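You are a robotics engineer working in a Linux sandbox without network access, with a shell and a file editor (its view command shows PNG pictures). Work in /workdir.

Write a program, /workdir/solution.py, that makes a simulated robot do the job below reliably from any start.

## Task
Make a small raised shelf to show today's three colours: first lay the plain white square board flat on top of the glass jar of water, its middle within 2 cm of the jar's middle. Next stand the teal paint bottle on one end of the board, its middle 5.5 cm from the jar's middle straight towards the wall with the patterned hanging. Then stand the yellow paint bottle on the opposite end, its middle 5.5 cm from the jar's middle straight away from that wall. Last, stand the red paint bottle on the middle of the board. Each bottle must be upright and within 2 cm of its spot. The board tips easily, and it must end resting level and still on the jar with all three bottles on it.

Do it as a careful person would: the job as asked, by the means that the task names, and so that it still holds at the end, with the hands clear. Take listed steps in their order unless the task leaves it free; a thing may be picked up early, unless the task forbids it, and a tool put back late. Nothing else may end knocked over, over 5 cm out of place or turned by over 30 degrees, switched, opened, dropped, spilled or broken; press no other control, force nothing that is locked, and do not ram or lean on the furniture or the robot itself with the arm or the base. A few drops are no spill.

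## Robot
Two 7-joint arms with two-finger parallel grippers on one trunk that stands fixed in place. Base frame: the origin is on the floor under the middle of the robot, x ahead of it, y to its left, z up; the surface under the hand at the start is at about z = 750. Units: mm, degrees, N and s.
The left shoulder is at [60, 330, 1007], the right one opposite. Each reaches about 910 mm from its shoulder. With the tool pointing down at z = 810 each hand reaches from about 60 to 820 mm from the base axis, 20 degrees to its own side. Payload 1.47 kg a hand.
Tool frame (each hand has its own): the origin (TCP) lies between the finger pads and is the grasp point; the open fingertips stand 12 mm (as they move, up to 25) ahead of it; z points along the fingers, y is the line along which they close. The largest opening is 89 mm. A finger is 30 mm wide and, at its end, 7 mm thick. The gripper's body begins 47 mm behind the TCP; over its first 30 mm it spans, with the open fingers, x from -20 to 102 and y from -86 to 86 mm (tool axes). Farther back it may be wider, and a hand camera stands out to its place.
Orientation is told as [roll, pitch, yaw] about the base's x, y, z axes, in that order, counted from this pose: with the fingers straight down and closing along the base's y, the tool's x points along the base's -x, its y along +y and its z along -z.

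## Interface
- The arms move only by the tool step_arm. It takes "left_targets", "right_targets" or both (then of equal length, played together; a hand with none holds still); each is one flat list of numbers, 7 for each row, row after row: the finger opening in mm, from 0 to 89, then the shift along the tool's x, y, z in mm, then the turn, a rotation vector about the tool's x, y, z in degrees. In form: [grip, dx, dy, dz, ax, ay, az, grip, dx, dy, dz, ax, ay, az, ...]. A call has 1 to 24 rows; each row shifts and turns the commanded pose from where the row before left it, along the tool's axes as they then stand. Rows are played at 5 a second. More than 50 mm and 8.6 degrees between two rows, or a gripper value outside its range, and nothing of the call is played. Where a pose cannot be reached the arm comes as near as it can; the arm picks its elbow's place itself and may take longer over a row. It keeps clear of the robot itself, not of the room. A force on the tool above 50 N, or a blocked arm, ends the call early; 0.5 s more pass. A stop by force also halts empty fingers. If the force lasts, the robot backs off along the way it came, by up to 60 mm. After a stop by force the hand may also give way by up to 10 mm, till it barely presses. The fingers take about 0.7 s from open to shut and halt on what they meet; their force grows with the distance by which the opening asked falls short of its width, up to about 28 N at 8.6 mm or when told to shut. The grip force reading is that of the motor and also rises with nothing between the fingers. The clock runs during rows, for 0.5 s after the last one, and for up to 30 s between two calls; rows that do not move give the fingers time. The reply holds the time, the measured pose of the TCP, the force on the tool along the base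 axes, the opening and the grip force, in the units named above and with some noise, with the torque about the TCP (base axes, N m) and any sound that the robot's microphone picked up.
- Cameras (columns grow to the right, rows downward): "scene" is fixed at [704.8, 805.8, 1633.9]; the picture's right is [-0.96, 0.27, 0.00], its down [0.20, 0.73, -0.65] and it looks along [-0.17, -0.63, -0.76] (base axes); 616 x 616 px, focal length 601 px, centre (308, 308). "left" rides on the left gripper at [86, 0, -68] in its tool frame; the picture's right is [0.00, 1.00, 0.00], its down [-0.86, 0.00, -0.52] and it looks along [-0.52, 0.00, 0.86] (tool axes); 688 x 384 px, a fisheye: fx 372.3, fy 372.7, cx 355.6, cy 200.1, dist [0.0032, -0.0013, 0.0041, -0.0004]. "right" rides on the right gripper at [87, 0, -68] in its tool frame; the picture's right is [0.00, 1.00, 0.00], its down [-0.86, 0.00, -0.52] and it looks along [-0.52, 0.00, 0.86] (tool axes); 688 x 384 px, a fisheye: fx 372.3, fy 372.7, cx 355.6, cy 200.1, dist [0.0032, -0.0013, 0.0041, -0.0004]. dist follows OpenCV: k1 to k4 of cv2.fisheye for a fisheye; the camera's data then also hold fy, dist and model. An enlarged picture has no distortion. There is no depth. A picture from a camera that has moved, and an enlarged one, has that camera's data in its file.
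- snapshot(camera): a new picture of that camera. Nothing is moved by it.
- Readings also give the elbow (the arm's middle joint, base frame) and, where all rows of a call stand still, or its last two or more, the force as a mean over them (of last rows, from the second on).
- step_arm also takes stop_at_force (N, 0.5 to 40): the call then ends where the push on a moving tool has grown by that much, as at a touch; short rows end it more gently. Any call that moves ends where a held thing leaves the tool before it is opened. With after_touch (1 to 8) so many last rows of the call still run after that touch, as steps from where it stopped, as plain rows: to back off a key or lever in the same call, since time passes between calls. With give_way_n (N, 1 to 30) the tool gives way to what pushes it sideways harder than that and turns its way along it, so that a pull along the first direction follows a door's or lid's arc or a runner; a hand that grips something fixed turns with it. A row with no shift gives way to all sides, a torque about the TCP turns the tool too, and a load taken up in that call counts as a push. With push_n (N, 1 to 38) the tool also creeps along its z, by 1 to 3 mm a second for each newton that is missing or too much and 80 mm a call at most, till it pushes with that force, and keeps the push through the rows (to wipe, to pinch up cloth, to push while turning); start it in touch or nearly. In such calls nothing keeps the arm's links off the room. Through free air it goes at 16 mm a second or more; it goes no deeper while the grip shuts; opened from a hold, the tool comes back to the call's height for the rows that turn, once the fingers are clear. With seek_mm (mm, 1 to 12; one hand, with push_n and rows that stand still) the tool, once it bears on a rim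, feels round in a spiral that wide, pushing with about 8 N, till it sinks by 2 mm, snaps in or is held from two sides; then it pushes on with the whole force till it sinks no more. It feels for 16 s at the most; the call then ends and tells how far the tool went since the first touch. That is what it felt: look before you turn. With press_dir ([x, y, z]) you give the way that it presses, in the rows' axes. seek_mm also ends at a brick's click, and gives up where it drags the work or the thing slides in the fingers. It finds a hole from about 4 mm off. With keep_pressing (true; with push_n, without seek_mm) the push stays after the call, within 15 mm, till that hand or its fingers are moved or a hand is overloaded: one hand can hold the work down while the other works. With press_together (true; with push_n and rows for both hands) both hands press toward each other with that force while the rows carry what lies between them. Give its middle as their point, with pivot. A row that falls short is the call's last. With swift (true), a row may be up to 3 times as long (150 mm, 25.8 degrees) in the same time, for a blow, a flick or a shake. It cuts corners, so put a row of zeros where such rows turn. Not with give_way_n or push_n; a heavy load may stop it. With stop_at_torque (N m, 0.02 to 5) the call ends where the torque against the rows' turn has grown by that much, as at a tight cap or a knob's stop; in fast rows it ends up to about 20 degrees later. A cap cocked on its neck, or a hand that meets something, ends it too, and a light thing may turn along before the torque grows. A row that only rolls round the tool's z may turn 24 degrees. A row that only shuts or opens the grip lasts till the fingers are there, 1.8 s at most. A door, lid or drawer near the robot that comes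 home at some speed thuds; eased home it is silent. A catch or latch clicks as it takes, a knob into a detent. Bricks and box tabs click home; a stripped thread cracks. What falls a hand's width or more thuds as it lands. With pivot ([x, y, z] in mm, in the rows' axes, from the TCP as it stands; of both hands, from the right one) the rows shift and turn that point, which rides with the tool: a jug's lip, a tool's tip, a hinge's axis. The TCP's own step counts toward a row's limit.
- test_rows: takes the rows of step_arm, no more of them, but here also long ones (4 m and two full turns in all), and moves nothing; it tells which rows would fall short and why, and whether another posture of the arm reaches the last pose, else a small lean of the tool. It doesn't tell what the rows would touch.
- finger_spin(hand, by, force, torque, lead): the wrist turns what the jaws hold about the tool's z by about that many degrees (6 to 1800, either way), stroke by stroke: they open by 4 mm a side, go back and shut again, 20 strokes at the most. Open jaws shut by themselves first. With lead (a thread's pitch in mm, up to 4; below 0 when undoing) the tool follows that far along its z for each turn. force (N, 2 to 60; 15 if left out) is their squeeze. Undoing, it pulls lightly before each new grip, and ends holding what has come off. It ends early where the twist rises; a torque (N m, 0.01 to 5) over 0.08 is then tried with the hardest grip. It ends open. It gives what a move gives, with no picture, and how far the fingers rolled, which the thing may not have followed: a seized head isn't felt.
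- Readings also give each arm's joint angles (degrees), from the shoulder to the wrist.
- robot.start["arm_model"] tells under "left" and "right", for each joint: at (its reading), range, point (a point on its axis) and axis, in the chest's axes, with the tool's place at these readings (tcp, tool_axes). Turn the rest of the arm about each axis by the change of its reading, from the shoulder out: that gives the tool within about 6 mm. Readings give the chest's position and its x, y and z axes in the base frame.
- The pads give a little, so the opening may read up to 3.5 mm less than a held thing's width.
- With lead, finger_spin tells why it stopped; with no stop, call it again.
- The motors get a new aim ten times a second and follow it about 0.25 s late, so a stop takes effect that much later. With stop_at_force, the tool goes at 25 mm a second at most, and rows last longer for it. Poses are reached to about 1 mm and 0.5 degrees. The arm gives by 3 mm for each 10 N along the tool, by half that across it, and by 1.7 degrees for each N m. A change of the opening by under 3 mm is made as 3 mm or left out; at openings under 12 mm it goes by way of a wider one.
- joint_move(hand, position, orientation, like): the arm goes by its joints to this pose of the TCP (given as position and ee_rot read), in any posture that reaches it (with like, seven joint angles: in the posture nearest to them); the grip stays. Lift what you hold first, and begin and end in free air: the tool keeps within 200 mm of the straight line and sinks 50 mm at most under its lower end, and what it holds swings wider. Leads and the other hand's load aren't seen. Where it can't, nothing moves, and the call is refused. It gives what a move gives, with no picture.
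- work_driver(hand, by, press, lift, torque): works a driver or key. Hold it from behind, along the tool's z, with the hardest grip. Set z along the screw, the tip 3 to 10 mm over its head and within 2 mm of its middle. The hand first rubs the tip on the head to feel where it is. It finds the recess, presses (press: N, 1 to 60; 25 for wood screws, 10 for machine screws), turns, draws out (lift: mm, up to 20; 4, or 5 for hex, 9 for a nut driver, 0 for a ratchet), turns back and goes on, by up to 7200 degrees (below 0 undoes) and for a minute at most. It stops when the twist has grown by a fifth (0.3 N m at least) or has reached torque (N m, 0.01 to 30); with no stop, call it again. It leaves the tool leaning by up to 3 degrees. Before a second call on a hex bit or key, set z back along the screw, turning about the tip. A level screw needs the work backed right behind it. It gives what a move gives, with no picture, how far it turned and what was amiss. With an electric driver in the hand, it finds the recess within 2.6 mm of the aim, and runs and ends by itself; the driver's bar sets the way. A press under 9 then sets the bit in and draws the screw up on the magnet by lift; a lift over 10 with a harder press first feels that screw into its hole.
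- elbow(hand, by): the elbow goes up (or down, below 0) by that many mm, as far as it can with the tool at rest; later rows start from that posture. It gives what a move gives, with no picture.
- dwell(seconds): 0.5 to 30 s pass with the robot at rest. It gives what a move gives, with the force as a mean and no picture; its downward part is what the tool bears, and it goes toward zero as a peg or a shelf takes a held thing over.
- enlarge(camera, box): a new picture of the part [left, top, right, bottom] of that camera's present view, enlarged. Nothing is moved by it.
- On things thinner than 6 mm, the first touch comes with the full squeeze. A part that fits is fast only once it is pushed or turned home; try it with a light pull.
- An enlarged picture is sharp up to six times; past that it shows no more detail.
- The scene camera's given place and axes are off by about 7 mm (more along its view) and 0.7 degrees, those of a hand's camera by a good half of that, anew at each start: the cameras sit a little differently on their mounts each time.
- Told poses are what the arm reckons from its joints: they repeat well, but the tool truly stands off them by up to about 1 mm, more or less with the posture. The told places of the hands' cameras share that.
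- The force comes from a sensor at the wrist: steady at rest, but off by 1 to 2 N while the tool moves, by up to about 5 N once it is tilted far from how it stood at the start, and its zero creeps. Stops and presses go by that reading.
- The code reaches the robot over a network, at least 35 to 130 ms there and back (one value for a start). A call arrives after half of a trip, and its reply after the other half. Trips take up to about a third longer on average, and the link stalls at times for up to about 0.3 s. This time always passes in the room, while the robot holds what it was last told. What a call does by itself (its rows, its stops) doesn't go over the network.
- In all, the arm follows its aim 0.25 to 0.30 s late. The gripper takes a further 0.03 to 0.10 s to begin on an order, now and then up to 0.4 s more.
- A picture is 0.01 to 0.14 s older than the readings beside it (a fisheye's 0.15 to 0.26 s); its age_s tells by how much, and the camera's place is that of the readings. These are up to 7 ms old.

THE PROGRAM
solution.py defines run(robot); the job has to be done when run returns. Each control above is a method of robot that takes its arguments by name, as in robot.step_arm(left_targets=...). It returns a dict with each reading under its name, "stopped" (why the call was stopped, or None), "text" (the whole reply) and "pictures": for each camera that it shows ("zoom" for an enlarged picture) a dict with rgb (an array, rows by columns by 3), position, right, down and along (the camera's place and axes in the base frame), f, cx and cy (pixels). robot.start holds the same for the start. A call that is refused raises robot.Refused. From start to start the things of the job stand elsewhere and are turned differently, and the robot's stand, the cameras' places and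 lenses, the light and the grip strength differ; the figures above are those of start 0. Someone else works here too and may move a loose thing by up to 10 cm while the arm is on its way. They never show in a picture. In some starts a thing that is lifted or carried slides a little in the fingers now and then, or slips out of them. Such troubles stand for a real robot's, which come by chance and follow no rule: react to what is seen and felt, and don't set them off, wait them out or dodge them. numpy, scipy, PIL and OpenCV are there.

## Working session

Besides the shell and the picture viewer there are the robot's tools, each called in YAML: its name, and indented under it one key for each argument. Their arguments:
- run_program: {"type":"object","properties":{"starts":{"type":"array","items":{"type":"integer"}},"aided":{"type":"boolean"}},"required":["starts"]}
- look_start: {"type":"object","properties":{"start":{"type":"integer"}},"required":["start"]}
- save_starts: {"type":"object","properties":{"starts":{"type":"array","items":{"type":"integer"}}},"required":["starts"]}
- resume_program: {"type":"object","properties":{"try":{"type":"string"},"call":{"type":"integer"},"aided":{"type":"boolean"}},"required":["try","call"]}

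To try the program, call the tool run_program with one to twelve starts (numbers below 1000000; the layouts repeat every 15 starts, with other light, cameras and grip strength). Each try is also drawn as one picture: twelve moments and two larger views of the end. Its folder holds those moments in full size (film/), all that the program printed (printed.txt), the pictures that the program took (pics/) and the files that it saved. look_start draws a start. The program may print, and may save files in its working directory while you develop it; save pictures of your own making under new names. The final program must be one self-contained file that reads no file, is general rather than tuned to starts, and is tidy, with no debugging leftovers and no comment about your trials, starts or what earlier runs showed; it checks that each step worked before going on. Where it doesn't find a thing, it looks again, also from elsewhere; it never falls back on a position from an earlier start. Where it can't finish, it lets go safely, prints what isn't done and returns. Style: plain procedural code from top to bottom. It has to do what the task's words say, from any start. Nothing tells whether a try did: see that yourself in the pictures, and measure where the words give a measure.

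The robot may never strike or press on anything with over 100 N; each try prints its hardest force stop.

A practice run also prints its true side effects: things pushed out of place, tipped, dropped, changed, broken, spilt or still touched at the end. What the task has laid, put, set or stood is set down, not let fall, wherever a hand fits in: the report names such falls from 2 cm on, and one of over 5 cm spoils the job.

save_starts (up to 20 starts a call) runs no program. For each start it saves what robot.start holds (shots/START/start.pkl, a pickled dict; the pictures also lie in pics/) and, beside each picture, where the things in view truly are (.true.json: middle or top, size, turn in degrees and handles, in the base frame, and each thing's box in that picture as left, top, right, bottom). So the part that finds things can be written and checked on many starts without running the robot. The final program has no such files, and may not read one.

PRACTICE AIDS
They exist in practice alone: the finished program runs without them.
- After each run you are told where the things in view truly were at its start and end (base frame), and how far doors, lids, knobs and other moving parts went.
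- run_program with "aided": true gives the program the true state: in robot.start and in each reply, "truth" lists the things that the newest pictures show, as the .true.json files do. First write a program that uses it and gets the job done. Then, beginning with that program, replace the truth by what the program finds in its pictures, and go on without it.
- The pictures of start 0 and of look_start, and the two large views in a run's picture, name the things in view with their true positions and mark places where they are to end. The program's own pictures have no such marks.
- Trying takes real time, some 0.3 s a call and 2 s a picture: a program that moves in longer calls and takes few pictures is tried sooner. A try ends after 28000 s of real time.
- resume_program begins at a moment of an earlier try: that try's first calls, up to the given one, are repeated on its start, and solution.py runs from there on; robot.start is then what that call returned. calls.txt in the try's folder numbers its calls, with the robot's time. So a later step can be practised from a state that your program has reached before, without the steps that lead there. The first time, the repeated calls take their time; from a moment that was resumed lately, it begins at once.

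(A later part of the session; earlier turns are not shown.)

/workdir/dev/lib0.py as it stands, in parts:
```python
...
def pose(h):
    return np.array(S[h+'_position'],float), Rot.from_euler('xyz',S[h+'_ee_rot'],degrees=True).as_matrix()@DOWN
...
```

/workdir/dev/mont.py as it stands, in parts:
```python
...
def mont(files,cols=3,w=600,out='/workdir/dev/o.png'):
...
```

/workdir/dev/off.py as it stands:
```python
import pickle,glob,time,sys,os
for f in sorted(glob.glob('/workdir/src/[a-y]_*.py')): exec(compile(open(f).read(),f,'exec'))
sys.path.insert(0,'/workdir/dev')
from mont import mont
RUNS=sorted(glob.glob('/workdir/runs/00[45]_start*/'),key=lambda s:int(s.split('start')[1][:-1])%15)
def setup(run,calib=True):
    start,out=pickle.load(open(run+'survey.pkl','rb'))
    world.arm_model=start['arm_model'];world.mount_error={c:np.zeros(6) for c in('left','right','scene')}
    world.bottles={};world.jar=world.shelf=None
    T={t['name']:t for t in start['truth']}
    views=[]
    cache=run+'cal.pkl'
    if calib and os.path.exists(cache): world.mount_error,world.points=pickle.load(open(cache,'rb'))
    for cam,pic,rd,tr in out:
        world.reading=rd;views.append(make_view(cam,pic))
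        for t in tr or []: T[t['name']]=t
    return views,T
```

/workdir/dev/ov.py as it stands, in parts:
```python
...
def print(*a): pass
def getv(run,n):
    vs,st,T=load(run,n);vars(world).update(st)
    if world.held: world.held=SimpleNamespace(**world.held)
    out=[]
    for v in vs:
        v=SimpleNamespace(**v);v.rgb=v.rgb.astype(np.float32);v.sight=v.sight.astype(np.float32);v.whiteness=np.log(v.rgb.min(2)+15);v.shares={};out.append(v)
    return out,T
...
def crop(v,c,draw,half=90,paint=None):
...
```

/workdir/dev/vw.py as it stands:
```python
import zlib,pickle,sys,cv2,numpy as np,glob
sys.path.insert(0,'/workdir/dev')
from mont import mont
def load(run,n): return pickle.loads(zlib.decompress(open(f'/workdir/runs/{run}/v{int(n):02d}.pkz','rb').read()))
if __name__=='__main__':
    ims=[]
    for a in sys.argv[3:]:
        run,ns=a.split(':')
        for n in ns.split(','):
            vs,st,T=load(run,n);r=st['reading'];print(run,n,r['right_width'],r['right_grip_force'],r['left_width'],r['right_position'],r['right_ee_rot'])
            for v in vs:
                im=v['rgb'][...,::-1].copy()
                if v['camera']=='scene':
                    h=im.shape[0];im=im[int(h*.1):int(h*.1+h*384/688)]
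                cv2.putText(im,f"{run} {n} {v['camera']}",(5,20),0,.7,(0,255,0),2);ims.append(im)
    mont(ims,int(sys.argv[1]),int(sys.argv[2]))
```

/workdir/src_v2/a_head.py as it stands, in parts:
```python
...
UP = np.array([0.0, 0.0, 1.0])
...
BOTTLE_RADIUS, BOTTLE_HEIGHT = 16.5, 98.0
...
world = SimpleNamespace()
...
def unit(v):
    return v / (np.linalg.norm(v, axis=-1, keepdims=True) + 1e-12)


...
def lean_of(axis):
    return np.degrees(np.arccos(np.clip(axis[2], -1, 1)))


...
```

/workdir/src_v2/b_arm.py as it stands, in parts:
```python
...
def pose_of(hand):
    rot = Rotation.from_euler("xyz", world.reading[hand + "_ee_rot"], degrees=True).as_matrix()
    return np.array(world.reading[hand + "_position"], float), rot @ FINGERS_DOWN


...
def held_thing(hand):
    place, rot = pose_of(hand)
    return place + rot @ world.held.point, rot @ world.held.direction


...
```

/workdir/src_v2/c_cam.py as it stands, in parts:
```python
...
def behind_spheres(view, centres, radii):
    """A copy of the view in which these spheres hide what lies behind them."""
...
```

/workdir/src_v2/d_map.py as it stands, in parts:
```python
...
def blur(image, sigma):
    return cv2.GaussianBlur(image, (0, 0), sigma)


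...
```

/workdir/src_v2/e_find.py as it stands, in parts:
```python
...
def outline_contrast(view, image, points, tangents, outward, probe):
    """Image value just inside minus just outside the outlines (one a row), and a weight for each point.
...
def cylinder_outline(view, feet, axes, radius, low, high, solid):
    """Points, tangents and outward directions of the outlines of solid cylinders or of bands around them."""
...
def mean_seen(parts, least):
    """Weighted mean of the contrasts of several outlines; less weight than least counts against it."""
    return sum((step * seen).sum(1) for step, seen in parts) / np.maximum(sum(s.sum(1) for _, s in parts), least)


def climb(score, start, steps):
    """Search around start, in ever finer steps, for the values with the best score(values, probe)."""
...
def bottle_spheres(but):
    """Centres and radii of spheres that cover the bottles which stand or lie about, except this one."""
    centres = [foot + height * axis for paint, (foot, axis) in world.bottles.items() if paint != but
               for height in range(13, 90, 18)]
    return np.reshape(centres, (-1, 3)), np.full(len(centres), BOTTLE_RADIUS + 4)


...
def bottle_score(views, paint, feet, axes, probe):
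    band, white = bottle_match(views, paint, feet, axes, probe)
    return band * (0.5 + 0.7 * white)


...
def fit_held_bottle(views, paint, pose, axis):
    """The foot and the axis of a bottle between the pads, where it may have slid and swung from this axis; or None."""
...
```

run_program:
  starts: [9,4,11,12,13,14]
  aided: true

```text
start 9: the program ran to its end; ended at 619 s after 355 calls; force stops 0; side effects: none; picture: runs/011_start9/film.png
truly, at the start (base frame, mm): practice canvas board middle [449.0, 244.0, 752.0], turned 147.0 degrees; rinse jar middle [312.0, -159.0, 796.0], turned -90.0 degrees; teal paint bottle middle [837.0, -329.0, 793.0], turned -172.0 degrees; yellow paint bottle middle [869.0, -392.0, 793.0], turned -133.0 degrees; red paint bottle middle [765.0, -393.0, 793.0], turned 156.0 degrees; red paint flip lid middle [765.0, -392.0, 845.0], turned to -0.0 degrees (shut 0.0, open 150.0); red paint bottle cap middle [765.0, -393.0, 832.0], turned 156.0 degrees; butterfly painting middle [687.0, -253.0, 758.0], turned -90.0 degrees; orange-tipped pen middle [735.0, -409.0, 755.0], turned 164.0 degrees; teal paint flip lid middle [837.0, -329.0, 845.0], turned to -0.0 degrees (shut 0.0, open 150.0); teal paint bottle cap middle [837.0, -329.0, 832.0], turned -172.0 degrees; orange-tipped pen cap middle [789.0, -423.0, 755.0], turned 164.0 degrees; rose window painting middle [768.0, -532.0, 758.0], turned -93.0 degrees; yellow paint flip lid middle [869.0, -392.0, 845.0], turned to -0.0 degrees (shut 0.0, open 150.0); yellow paint bottle cap middle [869.0, -392.0, 832.0], turned -133.0 degrees; blue-tipped pen cap middle [820.0, -247.0, 755.0], turned 105.0 degrees
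truly, at the end (base frame, mm): practice canvas board middle [307.0, -159.0, 844.0], turned -144.0 degrees; rinse jar middle [312.0, -159.0, 796.0], turned -90.0 degrees; teal paint bottle middle [359.0, -156.0, 889.0], turned 93.0 degrees; yellow paint bottle middle [258.0, -161.0, 889.0], turned -172.0 degrees; red paint bottle middle [308.0, -158.0, 889.0], turned -177.0 degrees; teal paint flip lid middle [359.0, -156.0, 942.0], turned to -0.0 degrees (shut 0.0, open 150.0); red paint flip lid middle [308.0, -158.0, 942.0], turned to -0.0 degrees (shut 0.0, open 150.0); teal paint bottle cap middle [359.0, -156.0, 929.0], turned 93.0 degrees; red paint bottle cap middle [308.0, -158.0, 929.0], turned -177.0 degrees; yellow paint flip lid middle [258.0, -160.0, 942.0], turned to -0.0 degrees (shut 0.0, open 150.0); yellow paint bottle cap middle [258.0, -161.0, 929.0], turned -172.0 degrees; wheel head middle [635.0, 320.0, 789.0], turned to -0.0 degrees (shut 0.0, open 360.0); banding wheel middle [635.0, 320.0, 765.0], turned -90.0 degrees
truly, parts that move: red paint flip lid turns from 0 (shut) to 150 (open) degrees: -0 at the start, -0 to -0 on the way, -0 at the end; teal paint flip lid turns from 0 (shut) to 150 (open) degrees: -0 at the start, -0 to -0 on the way, -0 at the end; yellow paint flip lid turns from 0 (shut) to 150 (open) degrees: -0 at the start, -0 to -0 on the way, -0 at the end; wheel head turns from 0 (shut) to 360 (open) degrees: -0 at the start, -0 to -0 on the way, -0 at the end; gesso pump slides from 0 (shut) to 13 (open) mm: -0 at the start, -0 to -0 on the way, -0 at the end
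Trying again: the yellow bottle did not come to rest.
While putting down: there is no room to set the yellow bottle down as it is held.
The shelf stands.

start 4: the program ran to its end; ended at 452 s after 237 calls; force stops 0; side effects: none; picture: runs/011_start4/film.png
truly, at the start (base frame, mm): practice canvas board middle [706.0, 172.0, 752.0], turned -16.0 degrees; rinse jar middle [744.0, -32.0, 796.0], turned -135.0 degrees; teal paint bottle middle [749.0, -365.0, 793.0], turned 143.0 degrees; yellow paint bottle middle [727.0, -432.0, 793.0], turned -178.0 degrees; red paint bottle middle [653.0, -359.0, 793.0], turned 111.0 degrees; red paint flip lid middle [653.0, -359.0, 845.0], turned to -0.0 degrees (shut 0.0, open 150.0); red paint bottle cap middle [653.0, -359.0, 832.0], turned 111.0 degrees; orange-tipped pen middle [620.0, -349.0, 755.0], turned 119.0 degrees; rose window painting middle [556.0, -459.0, 758.0], turned -138.0 degrees; butterfly painting middle [696.0, -205.0, 758.0], turned -135.0 degrees; orange-tipped pen cap middle [648.0, -397.0, 755.0], turned 119.0 degrees; teal paint flip lid middle [748.0, -365.0, 845.0], turned to -0.0 degrees (shut 0.0, open 150.0); teal paint bottle cap middle [749.0, -365.0, 832.0], turned 143.0 degrees; yellow paint flip lid middle [727.0, -432.0, 845.0], turned to -0.0 degrees (shut 0.0, open 150.0); yellow paint bottle cap middle [727.0, -432.0, 832.0], turned -178.0 degrees
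truly, at the end (base frame, mm): practice canvas board middle [739.0, -33.0, 844.0], turned -16.0 degrees; rinse jar middle [744.0, -32.0, 796.0], turned -135.0 degrees; teal paint bottle middle [776.0, -71.0, 889.0], turned -142.0 degrees; yellow paint bottle middle [719.0, 2.0, 889.0], turned 122.0 degrees; red paint bottle middle [741.0, -36.0, 889.0], turned -52.0 degrees; rubber stamp middle [403.0, -728.0, 913.0], turned -125.0 degrees; rose window painting middle [556.0, -459.0, 758.0], turned -138.0 degrees; mount-board title card middle [301.0, -795.0, 881.0], turned -139.0 degrees; orange-tipped pen middle [618.0, -350.0, 755.0], turned 120.0 degrees; orange-tipped pen cap middle [647.0, -397.0, 755.0], turned 119.0 degrees
truly, parts that move: red paint flip lid turns from 0 (shut) to 150 (open) degrees: -0 at the start, -0 to -0 on the way, 0 at the end; teal paint flip lid turns from 0 (shut) to 150 (open) degrees: -0 at the start, -0 to -0 on the way, -0 at the end; yellow paint flip lid turns from 0 (shut) to 150 (open) degrees: -0 at the start, -0 to -0 on the way, -0 at the end; tool drawer slides from 0 (shut) to 300 (open) mm: 0 at the start, 0 to 0 on the way, 0 at the end; wheel head turns from 0 (shut) to 360 (open) degrees: -0 at the start, -0 to -0 on the way, -0 at the end
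The shelf stands.

start 11: the program ran to its end; ended at 412 s after 214 calls; force stops 0; side effects: none; picture: runs/011_start11/film.png
truly, at the start (base frame, mm): practice canvas board middle [931.0, 282.0, 752.0], turned 136.0 degrees; rinse jar middle [670.0, 3.0, 796.0], turned -135.0 degrees; teal paint bottle middle [819.0, -365.0, 793.0], turned 143.0 degrees; yellow paint bottle middle [798.0, -432.0, 793.0], turned -178.0 degrees; red paint bottle middle [723.0, -359.0, 793.0], turned 111.0 degrees; red paint flip lid middle [724.0, -359.0, 845.0], turned to -0.0 degrees (shut 0.0, open 150.0); red paint bottle cap middle [723.0, -359.0, 832.0], turned 111.0 degrees; orange-tipped pen middle [690.0, -349.0, 755.0], turned 119.0 degrees; rose window painting middle [627.0, -459.0, 758.0], turned -138.0 degrees; butterfly painting middle [767.0, -205.0, 758.0], turned -135.0 degrees; orange-tipped pen cap middle [719.0, -397.0, 755.0], turned 119.0 degrees; teal paint flip lid middle [819.0, -365.0, 845.0], turned to -0.0 degrees (shut 0.0, open 150.0); teal paint bottle cap middle [819.0, -365.0, 832.0], turned 143.0 degrees; yellow paint flip lid middle [797.0, -432.0, 845.0], turned to -0.0 degrees (shut 0.0, open 150.0)
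truly, at the end (base frame, mm): practice canvas board middle [667.0, 6.0, 844.0], turned 133.0 degrees; rinse jar middle [670.0, 3.0, 796.0], turned -135.0 degrees; teal paint bottle middle [703.0, -32.0, 889.0], turned 174.0 degrees; yellow paint bottle middle [635.0, 42.0, 889.0], turned -163.0 degrees; red paint bottle middle [668.0, 5.0, 889.0], turned 96.0 degrees; rubber stamp middle [474.0, -728.0, 913.0], turned -125.0 degrees; mount-board title card middle [371.0, -795.0, 881.0], turned -139.0 degrees; rose window painting middle [627.0, -459.0, 758.0], turned -138.0 degrees
truly, parts that move: red paint flip lid turns from 0 (shut) to 150 (open) degrees: -0 at the start, -0 to -0 on the way, -0 at the end; teal paint flip lid turns from 0 (shut) to 150 (open) degrees: -0 at the start, -0 to -0 on the way, -0 at the end; yellow paint flip lid turns from 0 (shut) to 150 (open) degrees: -0 at the start, -0 to -0 on the way, -0 at the end; tool drawer slides from 0 (shut) to 300 (open) mm: 0 at the start, 0 to 0 on the way, 0 at the end; wheel head turns from 0 (shut) to 360 (open) degrees: -0 at the start, -0 to -0 on the way, -0 at the end
The shelf stands.

start 12: the program ran to its end; ended at 354 s after 192 calls; force stops 0; side effects: none; picture: runs/011_start12/film.png
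truly, at the start (base frame, mm): practice canvas board middle [914.0, 308.0, 752.0], turned -137.0 degrees; rinse jar middle [692.0, 195.0, 796.0], turned -135.0 degrees; teal paint bottle middle [819.0, -365.0, 793.0], turned 143.0 degrees; yellow paint bottle middle [798.0, -432.0, 793.0], turned -178.0 degrees; red paint bottle middle [723.0, -359.0, 793.0], turned 111.0 degrees; red paint flip lid middle [724.0, -359.0, 845.0], turned to -0.0 degrees (shut 0.0, open 150.0); red paint bottle cap middle [723.0, -359.0, 832.0], turned 111.0 degrees; orange-tipped pen middle [690.0, -349.0, 755.0], turned 119.0 degrees; butterfly painting middle [767.0, -205.0, 758.0], turned -135.0 degrees; rose window painting middle [627.0, -459.0, 758.0], turned -138.0 degrees
truly, at the end (base frame, mm): practice canvas board middle [689.0, 198.0, 844.0], turned -178.0 degrees; rinse jar middle [692.0, 195.0, 796.0], turned -135.0 degrees; teal paint bottle middle [726.0, 161.0, 889.0], turned -141.0 degrees; yellow paint bottle middle [653.0, 237.0, 889.0], turned -164.0 degrees; red paint bottle middle [688.0, 198.0, 889.0], turned 114.0 degrees; rubber stamp middle [474.0, -728.0, 913.0], turned -125.0 degrees; yellow paint flip lid middle [653.0, 237.0, 942.0], turned to -0.0 degrees (shut 0.0, open 150.0); yellow paint bottle cap middle [653.0, 237.0, 929.0], turned -164.0 degrees; mount-board title card middle [371.0, -795.0, 881.0], turned -139.0 degrees; red paint flip lid middle [688.0, 198.0, 942.0], turned to -0.0 degrees (shut 0.0, open 150.0); rose window painting middle [627.0, -459.0, 758.0], turned -138.0 degrees; red paint bottle cap middle [688.0, 198.0, 929.0], turned 114.0 degrees
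truly, parts that move: red paint flip lid turns from 0 (shut) to 150 (open) degrees: -0 at the start, -0 to -0 on the way, -0 at the end; teal paint flip lid turns from 0 (shut) to 150 (open) degrees: -0 at the start, -0 to -0 on the way, -0 at the end; yellow paint flip lid turns from 0 (shut) to 150 (open) degrees: -0 at the start, -0 to -0 on the way, -0 at the end; tool drawer slides from 0 (shut) to 300 (open) mm: 0 at the start, 0 to 0 on the way, 0 at the end; wheel head turns from 0 (shut) to 360 (open) degrees: -0 at the start, -0 to -0 on the way, -0 at the end
The shelf stands.

start 13: the program ran to its end; ended at 425 s after 226 calls; force stops 0; side effects: none; picture: runs/011_start13/film.png
truly, at the start (base frame, mm): practice canvas board middle [818.0, 260.0, 752.0], turned 67.0 degrees; rinse jar middle [638.0, 184.0, 796.0], turned -135.0 degrees; teal paint bottle middle [784.0, -400.0, 793.0], turned 143.0 degrees; yellow paint bottle middle [762.0, -467.0, 793.0], turned -178.0 degrees; red paint bottle middle [688.0, -394.0, 793.0], turned 111.0 degrees; red paint flip lid middle [688.0, -394.0, 845.0], turned to -0.0 degrees (shut 0.0, open 150.0); red paint bottle cap middle [688.0, -394.0, 832.0], turned 111.0 degrees; orange-tipped pen middle [655.0, -384.0, 755.0], turned 119.0 degrees; butterfly painting middle [732.0, -240.0, 758.0], turned -135.0 degrees; rose window painting middle [591.0, -495.0, 758.0], turned -138.0 degrees; orange-tipped pen cap middle [683.0, -432.0, 755.0], turned 119.0 degrees; teal paint flip lid middle [784.0, -400.0, 845.0], turned to -0.0 degrees (shut 0.0, open 150.0); teal paint bottle cap middle [784.0, -400.0, 832.0], turned 143.0 degrees; yellow paint flip lid middle [762.0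, -467.0, 845.0], turned to -0.0 degrees (shut 0.0, open 150.0); yellow paint bottle cap middle [762.0, -467.0, 832.0], turned -178.0 degrees
truly, at the end (base frame, mm): practice canvas board middle [635.0, 186.0, 844.0], turned 73.0 degrees; rinse jar middle [638.0, 184.0, 796.0], turned -135.0 degrees; teal paint bottle middle [671.0, 147.0, 889.0], turned -112.0 degrees; yellow paint bottle middle [600.0, 223.0, 889.0], turned 153.0 degrees; red paint bottle middle [636.0, 187.0, 889.0], turned -98.0 degrees; yellow paint flip lid middle [600.0, 224.0, 942.0], turned to -0.0 degrees (shut 0.0, open 150.0); yellow paint bottle cap middle [600.0, 223.0, 929.0], turned 153.0 degrees; red paint flip lid middle [635.0, 187.0, 942.0], turned to -0.0 degrees (shut 0.0, open 150.0); red paint bottle cap middle [636.0, 187.0, 929.0], turned -98.0 degrees; rubber stamp middle [439.0, -764.0, 913.0], turned -125.0 degrees; rose window painting middle [591.0, -495.0, 758.0], turned -138.0 degrees; teal paint flip lid middle [671.0, 147.0, 942.0], turned to -0.0 degrees (shut 0.0, open 150.0); teal paint bottle cap middle [671.0, 147.0, 929.0], turned -112.0 degrees
truly, parts that move: red paint flip lid turns from 0 (shut) to 150 (open) degrees: -0 at the start, -0 to -0 on the way, -0 at the end; teal paint flip lid turns from 0 (shut) to 150 (open) degrees: -0 at the start, -0 to -0 on the way, -0 at the end; yellow paint flip lid turns from 0 (shut) to 150 (open) degrees: -0 at the start, -0 to -0 on the way, -0 at the end; tool drawer slides from 0 (shut) to 300 (open) mm: 0 at the start, 0 to 0 on the way, 0 at the end; wheel head turns from 0 (shut) to 360 (open) degrees: -0 at the start, -0 to -0 on the way, -0 at the end
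The shelf stands.

start 14: the program ran to its end; ended at 376 s after 197 calls; force stops 0; side effects: none; picture: runs/011_start14/film.png
truly, at the start (base frame, mm): practice canvas board middle [367.0, 276.0, 752.0], turned -14.0 degrees; rinse jar middle [414.0, 110.0, 796.0], turned -90.0 degrees; teal paint bottle middle [787.0, -379.0, 793.0], turned -172.0 degrees; yellow paint bottle middle [819.0, -442.0, 793.0], turned -133.0 degrees; red paint bottle middle [715.0, -443.0, 793.0], turned 156.0 degrees; wheel head middle [585.0, 270.0, 789.0], turned to -0.0 degrees (shut 0.0, open 360.0); banding wheel middle [585.0, 270.0, 765.0], turned -90.0 degrees; butterfly painting middle [637.0, -303.0, 758.0], turned -90.0 degrees; red paint flip lid middle [715.0, -442.0, 845.0], turned to -0.0 degrees (shut 0.0, open 150.0); red paint bottle cap middle [715.0, -443.0, 832.0], turned 156.0 degrees; long dotting tool middle [689.0, -161.0, 764.0], turned -83.0 degrees; black-tipped pen cap middle [706.0, 298.0, 755.0], turned 84.0 degrees; sponge middle [760.0, 220.0, 766.0]; teal paint flip lid middle [787.0, -379.0, 845.0], turned to -0.0 degrees (shut 0.0, open 150.0); teal paint bottle cap middle [787.0, -379.0, 832.0], turned -172.0 degrees; orange-tipped pen middle [685.0, -459.0, 755.0], turned 164.0 degrees
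truly, at the end (base frame, mm): practice canvas board middle [410.0, 109.0, 844.0], turned -34.0 degrees; rinse jar middle [414.0, 110.0, 796.0], turned -90.0 degrees; teal paint bottle middle [463.0, 110.0, 889.0], turned -127.0 degrees; yellow paint bottle middle [360.0, 111.0, 889.0], turned -102.0 degrees; red paint bottle middle [409.0, 112.0, 889.0], turned -176.0 degrees; half-done ring painting middle [380.0, 460.0, 752.0], turned -90.0 degrees; yellow paint flip lid middle [360.0, 111.0, 942.0], turned to -0.0 degrees (shut 0.0, open 150.0); red paint flip lid middle [409.0, 112.0, 942.0], turned to 0.0 degrees (shut 0.0, open 150.0); yellow paint bottle cap middle [360.0, 111.0, 929.0], turned -102.0 degrees; red paint bottle cap middle [409.0, 112.0, 929.0], turned -176.0 degrees; teal paint flip lid middle [463.0, 110.0, 942.0], turned to -0.0 degrees (shut 0.0, open 150.0); teal paint bottle cap middle [463.0, 110.0, 929.0], turned -127.0 degrees; wheel head middle [585.0, 270.0, 789.0], turned to -0.0 degrees (shut 0.0, open 360.0); gesso pump middle [709.0, 585.0, 923.0], slid to -0.0 (shut 0.0, open 13.0); banding wheel middle [585.0, 270.0, 765.0], turned -90.0 degrees
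truly, parts that move: wheel head turns from 0 (shut) to 360 (open) degrees: -0 at the start, -0 to -0 on the way, -0 at the end; red paint flip lid turns from 0 (shut) to 150 (open) degrees: -0 at the start, -0 to 0.1 on the way, 0 at the end; teal paint flip lid turns from 0 (shut) to 150 (open) degrees: -0 at the start, -0 to -0 on the way, -0 at the end; gesso pump slides from 0 (shut) to 13 (open) mm: -0 at the start, -0 to -0 on the way, -0 at the end; yellow paint flip lid turns from 0 (shut) to 150 (open) degrees: -0 at the start, -0 to -0 on the way, -0 at the end
The shelf stands.
```

```bash
cd /workdir; grep -v '^enter' runs/011_start9/log.txt | sed -n '/== yellow/,$p' | cut -c1-170 | head -90; for s in 4 11 12 13 14; do echo; echo $s; grep -h '^==\|STOP\|miss\|touch\|SOUND' runs/011_start$s/log.txt | cut -c1-110 | tr '\n' ';'; done
```

```text
== yellow 235.9
plan yellow right 62 40 5.4 [ 254.2 -158.   846. ]
confirm yellow 0.98 [-3.8  1.4  0. ]
   err board [-0.8  1.7  0. ] 1 t0 jar [-1.8  0.9] y [-1.3  1.2  0. ] r [3.1 0.5 0. ] t [-1.   0.2  0. ]
confirm yellow 0.77 [-4.   0.4  0. ]
   err board [-0.8  1.7  0. ] 1 t0 jar [-1.8  0.9] y [-1.5  0.2  0. ] r [3.1 0.5 0. ] t [-1.   0.2  0. ]
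grip 29.5 254.6
   truth yellow [869.0, -392.0, 793.0] -> [255.0, -164.0, 1046.0] tilt 2 call 143
  views 10 call 145 t 266.1 real 371 ['scene', 'left', 'right']
in hand yellow 0.19 [-8.6 72.5 19.8 -0.3]
  views 11 call 150 t 272.9 real 380 ['scene', 'left', 'right']
in hand yellow 0.43 [-10.5  72.8  -1.2   1. ]
   err yellow [-1.1  2.3 -0.7] lean 1.4 true 2
shelf 0.7 [ 0.9 -0.6  0.  -0.5]
   truth yellow [255.0, -164.0, 1046.0] -> [254.0, -160.0, 900.0] tilt 2 call 153
  views 12 call 155 t 284.4 real 393 ['scene', 'left', 'right']
in hand yellow 0.13 [-9.4 65.4 -3.4 -5.6]
  views 13 call 160 t 291.8 real 405 ['scene', 'left', 'right']
in hand yellow 0.19 [-9.4 73.2  2.8  1.2]
  views 14 call 165 t 297.9 real 414 ['scene', 'left', 'right']
in hand yellow 0.33 [-3.6 72.2 18.4  0.6]
   err yellow [0.5 0.1 2.3] lean 18.4 true 2
shelf 0.59 [-1.5  0.   0.   0.2]
   truth yellow [254.0, -160.0, 900.0] -> [254.0, -158.0, 897.0] tilt 17 call 168
  views 15 call 170 t 303.6 real 424 ['scene', 'left', 'right']
in hand yellow 0.43 [-16.5  71.  -24.4   6.3]
   err yellow [ 0.2  0.  -1.1] lean 24.4 true 17
shelf 0.6 [0.6 0.  0.  0. ]
   truth yellow [254.0, -158.0, 897.0] -> [254.0, -157.0, 900.0] tilt 7 call 173
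  views 16 call 175 t 309.8 real 434 ['scene', 'left', 'right']
in hand yellow 0.46 [-4.6 72.3 21.2  1.5]
   err yellow [-0.8  1.   1.5] lean 21.1 true 7
shelf 0.57 [-0.3  0.   0.   0. ]
   truth yellow [254.0, -157.0, 900.0] -> [255.0, -158.0, 897.0] tilt 14 call 178
  views 17 call 180 t 315.9 real 442 ['scene', 'left', 'right']
in hand yellow 0.35 [-12.8  71.  -18.    1.7]
   err yellow [-0.7  1.1  0.7] lean 17.9 true 14
shelf 0.59 [-0.3  0.   0.   0.5]
  views 18 call 185 t 321.7 real 452 ['scene', 'left', 'right']
in hand yellow 0.4 [-5.1 73.2 18.8  2.6]
   err yellow [-0.3 -0.3  0.9] lean 18.7 true 4
shelf 0.57 [-0.6  0.   0.  -0.8]
Trying again: the yellow bottle did not come to rest.
   truth yellow [255.0, -160.0, 899.0] -> [361.0, 8.0, 945.0] tilt 15 call 193
  views 19 call 195 t 338.1 real 471 ['scene', 'left', 'right']
in hand yellow 0.17 [-14.6  72.    3.4   2. ]
  views 20 call 200 t 344.0 real 479 ['scene', 'left', 'right']
in hand yellow 0.29 [-11.6  73.8 -13.6   2.1]
  views 21 call 205 t 352.5 real 490 ['scene', 'left', 'right']
in hand yellow 0.34 [-0.1 70.5  7.8  1.6]
   err yellow [-0.7  0.2  3.7] lean 7.8 true 15
   truth yellow [361.0, 8.0, 945.0] -> [361.0, 7.0, 800.0] tilt 23 call 208
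  views 22 call 210 t 365.1 real 504 ['scene', 'left', 'right']
in hand yellow 0.95 [-13.2  75.3 -14.6   2. ]
   err yellow [ 0.7 -4.1 -3.2] lean 14.8 true 23
   truth yellow [361.0, 7.0, 800.0] -> [360.0, 12.0, 805.0] tilt 9 call 213
  views 23 call 215 t 371.7 real 513 ['scene', 'left', 'right']
in hand yellow 1.06 [-12.4  75.8  -3.    1.9]
   err yellow [ 0.6 -2.7 -2.8] lean 3.1 true 9
While putting down: there is no room to set the yellow bottle down as it is held.
  touch [-0.3  0.1 88. ] [0.2, 0.4, 0.6]
  touch [-0.1  0.1 88. ] [0.3, 0.4, 0.9]
   truth yellow [360.0, 12.0, 805.0] -> [873.0, -395.0, 793.0] tilt 0 call 228
shelf 0.83 [ 2.1 -0.6  0.   0.5]
   jar? 1.09 [ 312.7 -157.9]
   jar? 0.42 [ 298.  -203.4]
   jar? 0.15 [289.6  46.6]
   jar? 0.37 [ 225.1 -235. ]
   jar? 0.07 [366.  -91.4]
   jar? 0.19 [259. -91.]
jar 1.34
teal 0.49 [ 359.1 -154.5  895.     0.     0. ]
yellow 0.58 [ 876.1 -393.1  799.     0.     0. ]
red 0.74 [ 768.1 -392.5  799.     0.     0. ]
   err board [0.1 0.5 0. ] 1 t0 jar [0.7 1.1] t [0.1 1.5 0. ] y [3.1 1.9 0. ] r [3.1 0.5 0. ]
== yellow 459.2
plan yellow right 62 40 5.9 [ 256.7 -157.7  846. ]
confirm yellow 1.0 [-4.6 -1.   0. ]
   err board [0.1 0.5 0. ] 1 t0 jar [0.7 1.1] t [0.1 1.5 0. ] y [-1.5  0.9  0. ] r [3.1 0.5 0. ]
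confirm yellow 0.78 [-5.4 -1.2  0. ]
   err board [0.1 0.5 0. ] 1 t0 jar [0.7 1.1] t [0.1 1.5 0. ] y [-2.3  0.7  0. ] r [3.1 0.5 0. ]
grip 28.8 489.6
   truth yellow [873.0, -395.0, 793.0] -> [258.0, -161.0, 1039.0] tilt 1 call 288
  views 24 call 290 t 501.8 real 607 ['scene', 'left', 'right']
in hand yellow 0.29 [-13.7  75.8   2.    2.7]
  views 25 call 295 t 508.2 real 615 ['scene', 'left', 'right']
in hand yellow 0.33 [-3.6 80.7 14.2  3.9]
   err yellow [-0.3 -0.2 -2.4] lean 14.3 true 1
shelf 0.75 [-1.2  1.5  0.  -0.5]
   truth yellow [258.0, -161.0, 1039.0] -> [256.0, -159.0, 902.0] tilt 16 call 298

4
== board 54.6;== board 116.4;== teal 170.5;== yellow 229.8;== red 300.0;== red 373.9;
11
== board 53.6;== board 120.0;== board 166.1;== teal 221.7;== yellow 281.5;== red 346.3;
12
== board 48.6;== board 109.7;== teal 163.6;== yellow 220.4;== red 286.2;
13
== board 52.6;== board 113.1;== teal 165.5;== yellow 229.8;== red 296.8;== red 358.9;
14
== board 51.9;== board 135.5;== teal 188.7;== yellow 247.2;== red 309.5;
```

```bash
cd /workdir && cat dev/t11.py; cat > dev/t22.py <<'EOF'
exec(open('/workdir/dev/ov.py').read())
ims=[]
paint=sys.argv[1]
for a in sys.argv[2:]:
    run,ns=a.split(':')
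    for n in ns.split(','):
        views,T=getv(run,n);h=world.held.hand
        f,ax=held_thing(h);r=fit_held_bottle(views,paint,pose_of(h),ax)
        for v in (views+views[-1:]*3)[:3]: ims.append(crop(v,f+49*ax,[((f,ax),(255,0,0))]+([(r,(0,255,0))] if r else []),90,paint))
mont(ims,6,330)
EOF
python3 dev/t22.py yellow 011_start9:10,12,13,14,16,24,25,26
```

```text
exec(open('/workdir/dev/ov.py').read())
def print(*a): builtins.print(*a)
ims=[]
for run,n,p in (('008_start8',8,'teal'),('008_start8',11,'yellow'),('008_start8',15,'red'),('008_start0',6,'teal'),('008_start0',9,'yellow'),('008_start0',13,'red')):
    vs,T=getv(run,n);f=true_bottle(T,p)
    confirm_bottle(vs[1:],p,f+[3,-3,0],UP);confirm_bottle(vs[1:],p,f+[40,-40,0],UP);confirm_bottle(vs[1:],p,f+[-20,50,0],UP)
for run,n,p in [('008_start1',7,'teal')]+[('008_start8',n,p) for n,p in((9,'teal'),(12,'yellow'),(13,'yellow'),(16,'red'),(17,'red'))]+[('008_start0',n,p) for n,p in((7,'teal'),(10,'yellow'),(11,'yellow'),(14,'red'),(15,'red'))]:
    vs,T=getv(run,n);t=time.time()
    r=fit_held_bottle(vs,p,pose_of('right'))
    if r is not None:
        builtins.print('    ',run,n,r[0]+43*r[1]-T[p]['centre'],round(lean_of(r[1]),1),T[p]['tilt'],round(time.time()-t,1))
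        if n in (7,13,16,17): ims+=[crop(v,r[0]+49*r[1],[(r,(0,255,0))],paint=p) for v in vs]
mont(ims,6,320)
```

View /workdir/dev/o.png

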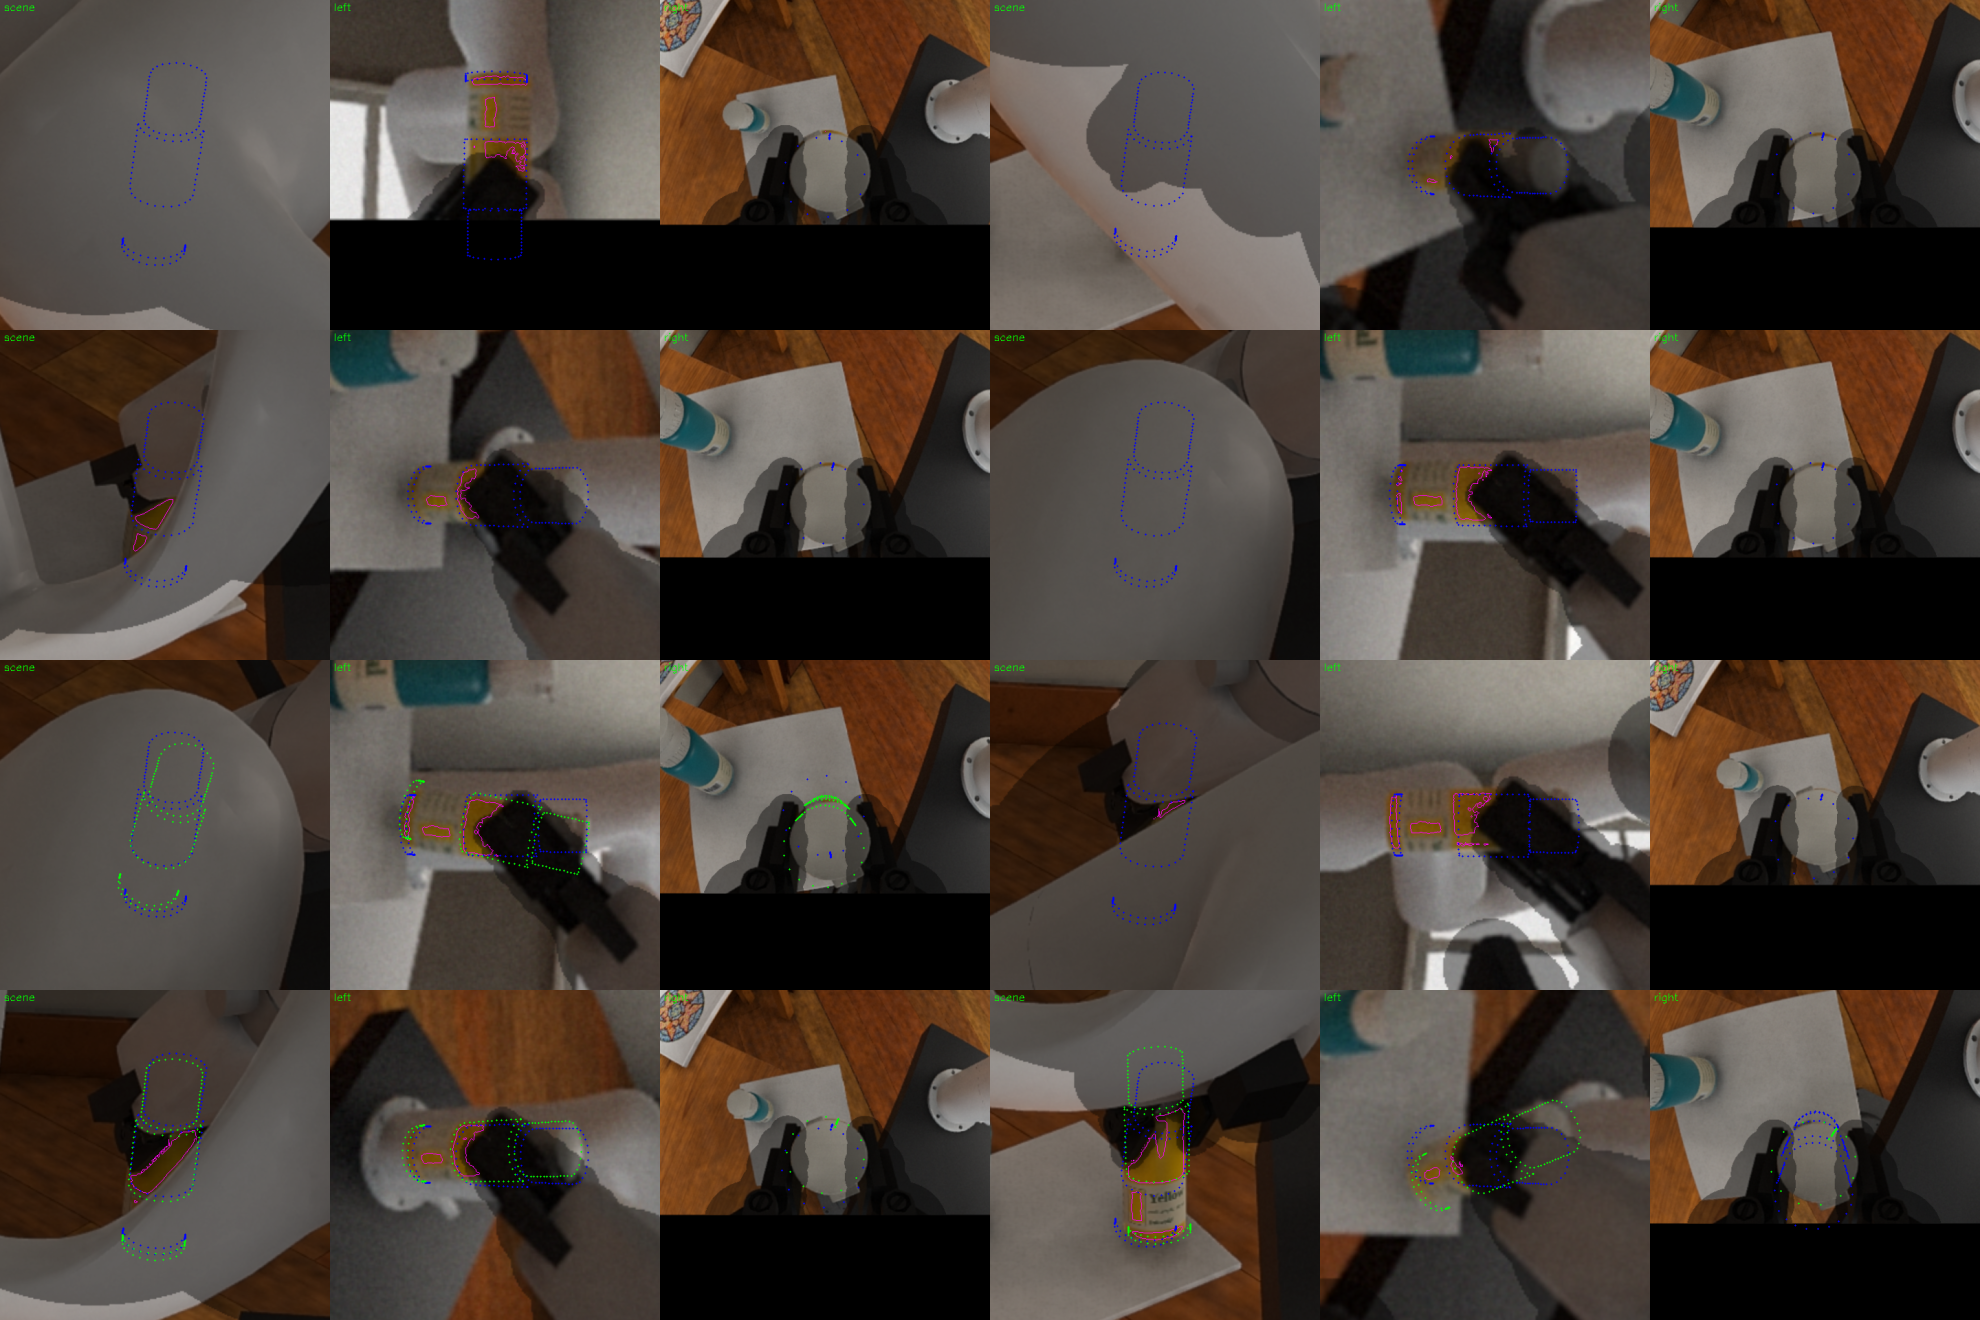

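```bash
cd /workdir && cat > dev/t23.py <<'EOF'
exec(open('/workdir/dev/ov.py').read())
def cases():
    out=[]
    for run in sorted(os.listdir('/workdir/runs')):
        if run<'009': continue
        for f in sorted(glob.glob(f'/workdir/runs/{run}/v*.pkz')):
            n=int(os.path.basename(f)[1:-4]);vs,st,T=load(run,n)
            if st.get('held') and 'bottle' in st['held']['name'] and T: out.append((run,n,st['held']['name'].split()[0]))
    return out
def truth(T,p,across):
    c=np.array(T[p]['centre'],float);tilt=T[p]['tilt'];a=UP
    if p+'cap' in T and abs(np.linalg.norm(T[p+'cap']['centre']-c)-39)<3:
        a=unit(T[p+'cap']['centre']-c)
        if lean_of(a)>0.5: a=unit(a*[1,1,0])*np.sin(np.radians(tilt))+UP*np.cos(np.radians(tilt))
    elif tilt>3: return None
    return c-43*a,a
if sys.argv[0].endswith('t23.py'):
    C=cases();pickle.dump(C,open('/tmp/cases.pkl','wb'));last=None
    for run,n,p in C:
        views,T=getv(run,n);h=world.held.hand;pose=pose_of(h);t=truth(T,p,pose[1][:,1])
        if (run,p)!=last: builtins.print();builtins.print(run,p,end=' ')
        last=run,p
        if t is None: builtins.print('?',end=' ');continue
        f,a=t;builtins.print(f'{n}:',((f+43*a-pose[0])@pose[1]).round().astype(int),round(np.degrees(np.arctan2(*(a@pose[1])[[0,2]]))),end=' ')
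EOF
python3 dev/t23.py
```

```text
009_start1 teal 6: [-11   0  31] 140 7: [-13   1  35] 138 
009_start1 yellow 9: [-11   0  28] 140 10: [-11   0  29] 140 
009_start1 red 12: [-16   0  25] 125 13: [-16   1  25] 125 
009_start2 teal 6: [-5  0 16] 155 7: [-5 -1 16] 155 
009_start2 yellow 9: [-8  0 14] 140 10: [-8 -1 14] 140 
009_start2 red 12: [-22  -2  51] 156 13: [-23  -3  52] 155 
009_start3 teal 6: [-11   1  30] 140 7: [-11   1  30] 140 
009_start3 yellow 9: [-8  0 31] 155 10: [-8 -1 31] 155 
009_start3 red 12: [-16   0  26] 125 13: [-16   0  25] 125 
010_start10 teal 7: [-16   0  24] 125 8: [-16  -1  25] 125 
010_start10 yellow 10: [-31   0  46] 140 11: [-31   0  45] 140 
010_start10 red 13: [-8  0 32] 155 14: [-8 -1 32] 155 
010_start5 teal 7: [-16   0  25] 124 8: [-16   0  25] 125 
010_start5 yellow 10: [-30   0  48] 140 11: [-30   0  48] 140 
010_start5 red 13: [-7  0 32] 155 14: [-7 -1 32] 155 
010_start6 teal 7: [-12   1  34] 139 8: [-12   1  35] 139 
010_start6 yellow 10: [-10   0  30] 140 11: [-11   2  30] 140 
010_start6 red 13: [-31   0  48] 140 14: [-32   0  47] 139 
010_start7 teal 9: [-6  0 15] 155 10: [-7  0 15] 155 
010_start7 yellow 12: [-9  1 11] 140 13: [-9  0 11] 140 
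010_start7 red 15: [-33  -1  46] 140 16: [-33  -1  46] 140 
011_start11 teal 9: [-12   1  30] 140 10: [-12   0  30] 141 
011_start11 yellow 12: [-5  1 15] 155 13: [-5  1 14] 155 
011_start11 red 15: [-22   0  52] 155 16: [-22   1  52] 155 
011_start12 teal 7: [-12   1  29] 141 8: [-12   1  29] 140 
011_start12 yellow 10: [-20   0  27] 124 11: [-20   0  27] 124 
011_start12 red 13: [-20   0  26] 124 14: [-23   0  28] 122 
011_start13 teal 7: [-8 -1 31] 155 8: [-8  0 31] 155 
011_start13 yellow 10: [-7 -1 13] 140 11: [-8  0 13] 140 
011_start13 red 13: [-33  -2  44] 141 14: [-33  -2  44] 141 16: [-10   0  30] 155 17: [-9  0 32] 155 
011_start14 teal 7: [-6  0 14] 140 8: [-7  0 15] 140 
011_start14 yellow 10: [-10   0  34] 154 11: [-10   0  34] 154 
011_start14 red 13: [-5  0 35] 151 14: [-6 -1 36] 152 
011_start4 teal 7: [-4  0 14] 155 8: [-4  0 15] 155 
011_start4 yellow 10: [-7  0 14] 140 11: [-7  0 15] 140 12: [-7  0 15] 140 
011_start4 red 14: [-4  0 15] 155 15: [-4  0 16] 155 17: [-33   0  44] 140 18: [-33  -1  44] 139 19: [-33  -1  43] 139 
011_start9 teal 7: [-4  0 15] 155 8: [-5  0 15] 155 
011_start9 yellow 10: [-10   0  30] 141 11: [-10   0  30] 141 12: [-10   0  30] 139 13: [-10   0  30] 139 14: [-10   1  30] 139 15: [-9  0 30] 140 16: [-9  0 30] 139 17: [-10   0  30] 140 18: [-9  0 30] 140 19: [-10  -1  30] 140 20: [-10  -1  30] 140 21: [-10  -1  30] 140 22: [-9  0 30] 140 23: [-10   0  30] 139 24: [-11   0  34] 139 25: [-12   0  34] 139 26: [-11   1  33] 138 27: [-10   0  33] 139 28: [-11   0  33] 139 
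011_start9 red 30: [-8  0 31] 155 31: [-8  0 32] 155 
```

```bash
cd /workdir && cat > dev/t24.py <<'EOF'
exec(open('/workdir/dev/t23.py').read())
C=pickle.load(open('/tmp/cases.pkl','rb'))
def fit2(views, paint, pose, foot, axis, WE, WP):
    views = [behind_spheres(view, *bottle_spheres(paint)) for view in views]
    lights = [np.log(blur(view.rgb, 0.8) + 10) for view in views]
    across, pads = pose[1][:, 1], pose[0] + 15 * pose[1][:, 2]
    def bottles(values):
        swing = Rotation.from_rotvec(np.outer(values[:, 2], across), degrees=True)
        axes = swing.apply(axis)
        return pads + swing.apply(foot - pads) + values[:, :1] * np.cross(across, axes) + values[:, 1:2] * axes + values[:, 3:] * across, axes
    def score(values, probe):
        feet, axes = bottles(values)
        edges = []
        for (view, light), shape in product(zip(views, lights), ((BOTTLE_RADIUS, 0, 73, True), (14, 75, BOTTLE_HEIGHT, True))):
            step, seen = outline_contrast(view, light, *cylinder_outline(view, feet, axes, *shape), probe)
            edges.append((np.tanh(np.linalg.norm(step, axis=-1) / 0.4), seen))
        return bottle_score(views, paint, feet, axes, probe) + WE * mean_seen(edges, 24) - WP * np.log1p(((values / [6, 8, 6, 4]) ** 2).sum(1))
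    grid = np.array(list(product(range(-12, 13, 6), range(-36, 19, 6), range(-32, 33, 8), [0])), float)
    fits = [climb(score, start, (3, 3, 4, 2)) for start in [np.zeros(4), *grid[np.argsort(-score(grid, 6))[:2]]]]
    match, values = max(fits, key=lambda fit: fit[0])
    feet, axes = bottles(values[None] * [1, 1, 1, 0])
    return feet[0], axes[0], match
P=[eval(a) for a in sys.argv[2:]];R={}
rng=np.random.default_rng(0)
for k,(run,n,p) in enumerate(C):
    if k%2!=int(sys.argv[1]): continue
    views,T=getv(run,n);pose=pose_of(world.held.hand);t=truth(T,p,pose[1][:,1])
    if t is None: continue
    f,a=t;y=pose[1][:,1];pads=pose[0]+15*pose[1][:,2]
    sw=Rotation.from_rotvec(y*rng.choice([-14,14]),degrees=True);al=rng.choice([0,12])
    for par in P:
        for kind,(f0,a0) in (('true',(f+rng.normal(0,1,3),a)),('off',(pads+sw.apply(f-pads)+al*a,sw.apply(a)))):
            g,b,m=fit2(views,p,pose,f0,a0,*par)
            R.setdefault((par,kind),[]).append((np.linalg.norm(g-f),np.degrees(np.arccos(min(1,a@b))),m,k))
for key,v in R.items():
    v=np.array(v);builtins.print(key,'foot',np.percentile(v[:,0],[50,90,100]),'ang',np.percentile(v[:,1],[50,75,90,100]),'n>6',(v[:,1]>6).sum(),len(v),'match',np.round(np.percentile(v[:,2],[0,5,50]),2).tolist())
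EOF
export OMP_NUM_THREADS=1; A="(0,0.05) (1,0.03) (1,0.06) (2,0.08)"; (timeout 570 python3 dev/t24.py 0 $A > /tmp/a.txt 2>&1 &  timeout 570 python3 dev/t24.py 1 $A > /tmp/b.txt 2>&1; wait); cat /tmp/a.txt /tmp/b.txt; grep -h '^plan red\|^== red' runs/011_start{4,13}/log.txt
```

```text
== red 300.0
plan red right 54 25 3.1 [519.5 109.3 750. ]
== red 373.9
plan red left 94 40 6.3 [740.9 -32.5 846. ]
== red 296.8
plan red right 94 40 10.9 [636.3 186.3 846. ]
== red 358.9
plan red left 62 25 5.1 [636.3 186.3 846. ]
```

```bash
cd /workdir && export OMP_NUM_THREADS=1; python3 - <<'EOF'
s=open('/workdir/dev/t24.py').read()
s=s.replace("if k%2!=int(sys.argv[1]): continue","if k%2==1 and not (run=='011_start9'): continue")
open('/workdir/dev/t24.py','w').write(s)
EOF
(python3 dev/t24.py 0 "(0,0.05)" "(1,0.03)" > /tmp/a.txt 2>&1 &  python3 dev/t24.py 1 "(1,0.06)" "(2,0.08)" > /tmp/b.txt 2>&1; wait); cat /tmp/a.txt /tmp/b.txt
```

```text
((0, 0.05), 'true') foot [2.3 4.2 7.8] ang [1.  2.3 4.  5.6] n>6 0 62 match [0.12, 0.18, 0.54]
((0, 0.05), 'off') foot [ 2.3 10.5 20.3] ang [ 1.9  4.2  9.7 15. ] n>6 11 62 match [0.03, 0.1, 0.47]
((1, 0.03), 'true') foot [1.4 3.2 5.8] ang [0.8 1.5 2.4 4. ] n>6 0 62 match [0.86, 1.06, 1.46]
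((1, 0.03), 'off') foot [ 1.4  3.8 11.2] ang [ 1.   1.6  3.  16.4] n>6 3 62 match [0.79, 0.93, 1.41]
((1, 0.06), 'true') foot [1.6 2.9 4.5] ang [0.7 1.4 2.  3.8] n>6 0 62 match [0.84, 0.95, 1.45]
((1, 0.06), 'off') foot [ 1.4  3.4 11.2] ang [ 0.9  1.6  2.8 16.4] n>6 3 62 match [0.73, 0.91, 1.34]
((2, 0.08), 'true') foot [1.6 3.  4.1] ang [0.8 1.5 2.4 4. ] n>6 0 62 match [1.48, 1.6, 2.37]
((2, 0.08), 'off') foot [ 1.4  3.4 20.6] ang [ 0.8  2.   3.  13. ] n>6 2 62 match [1.28, 1.54, 2.22]
```

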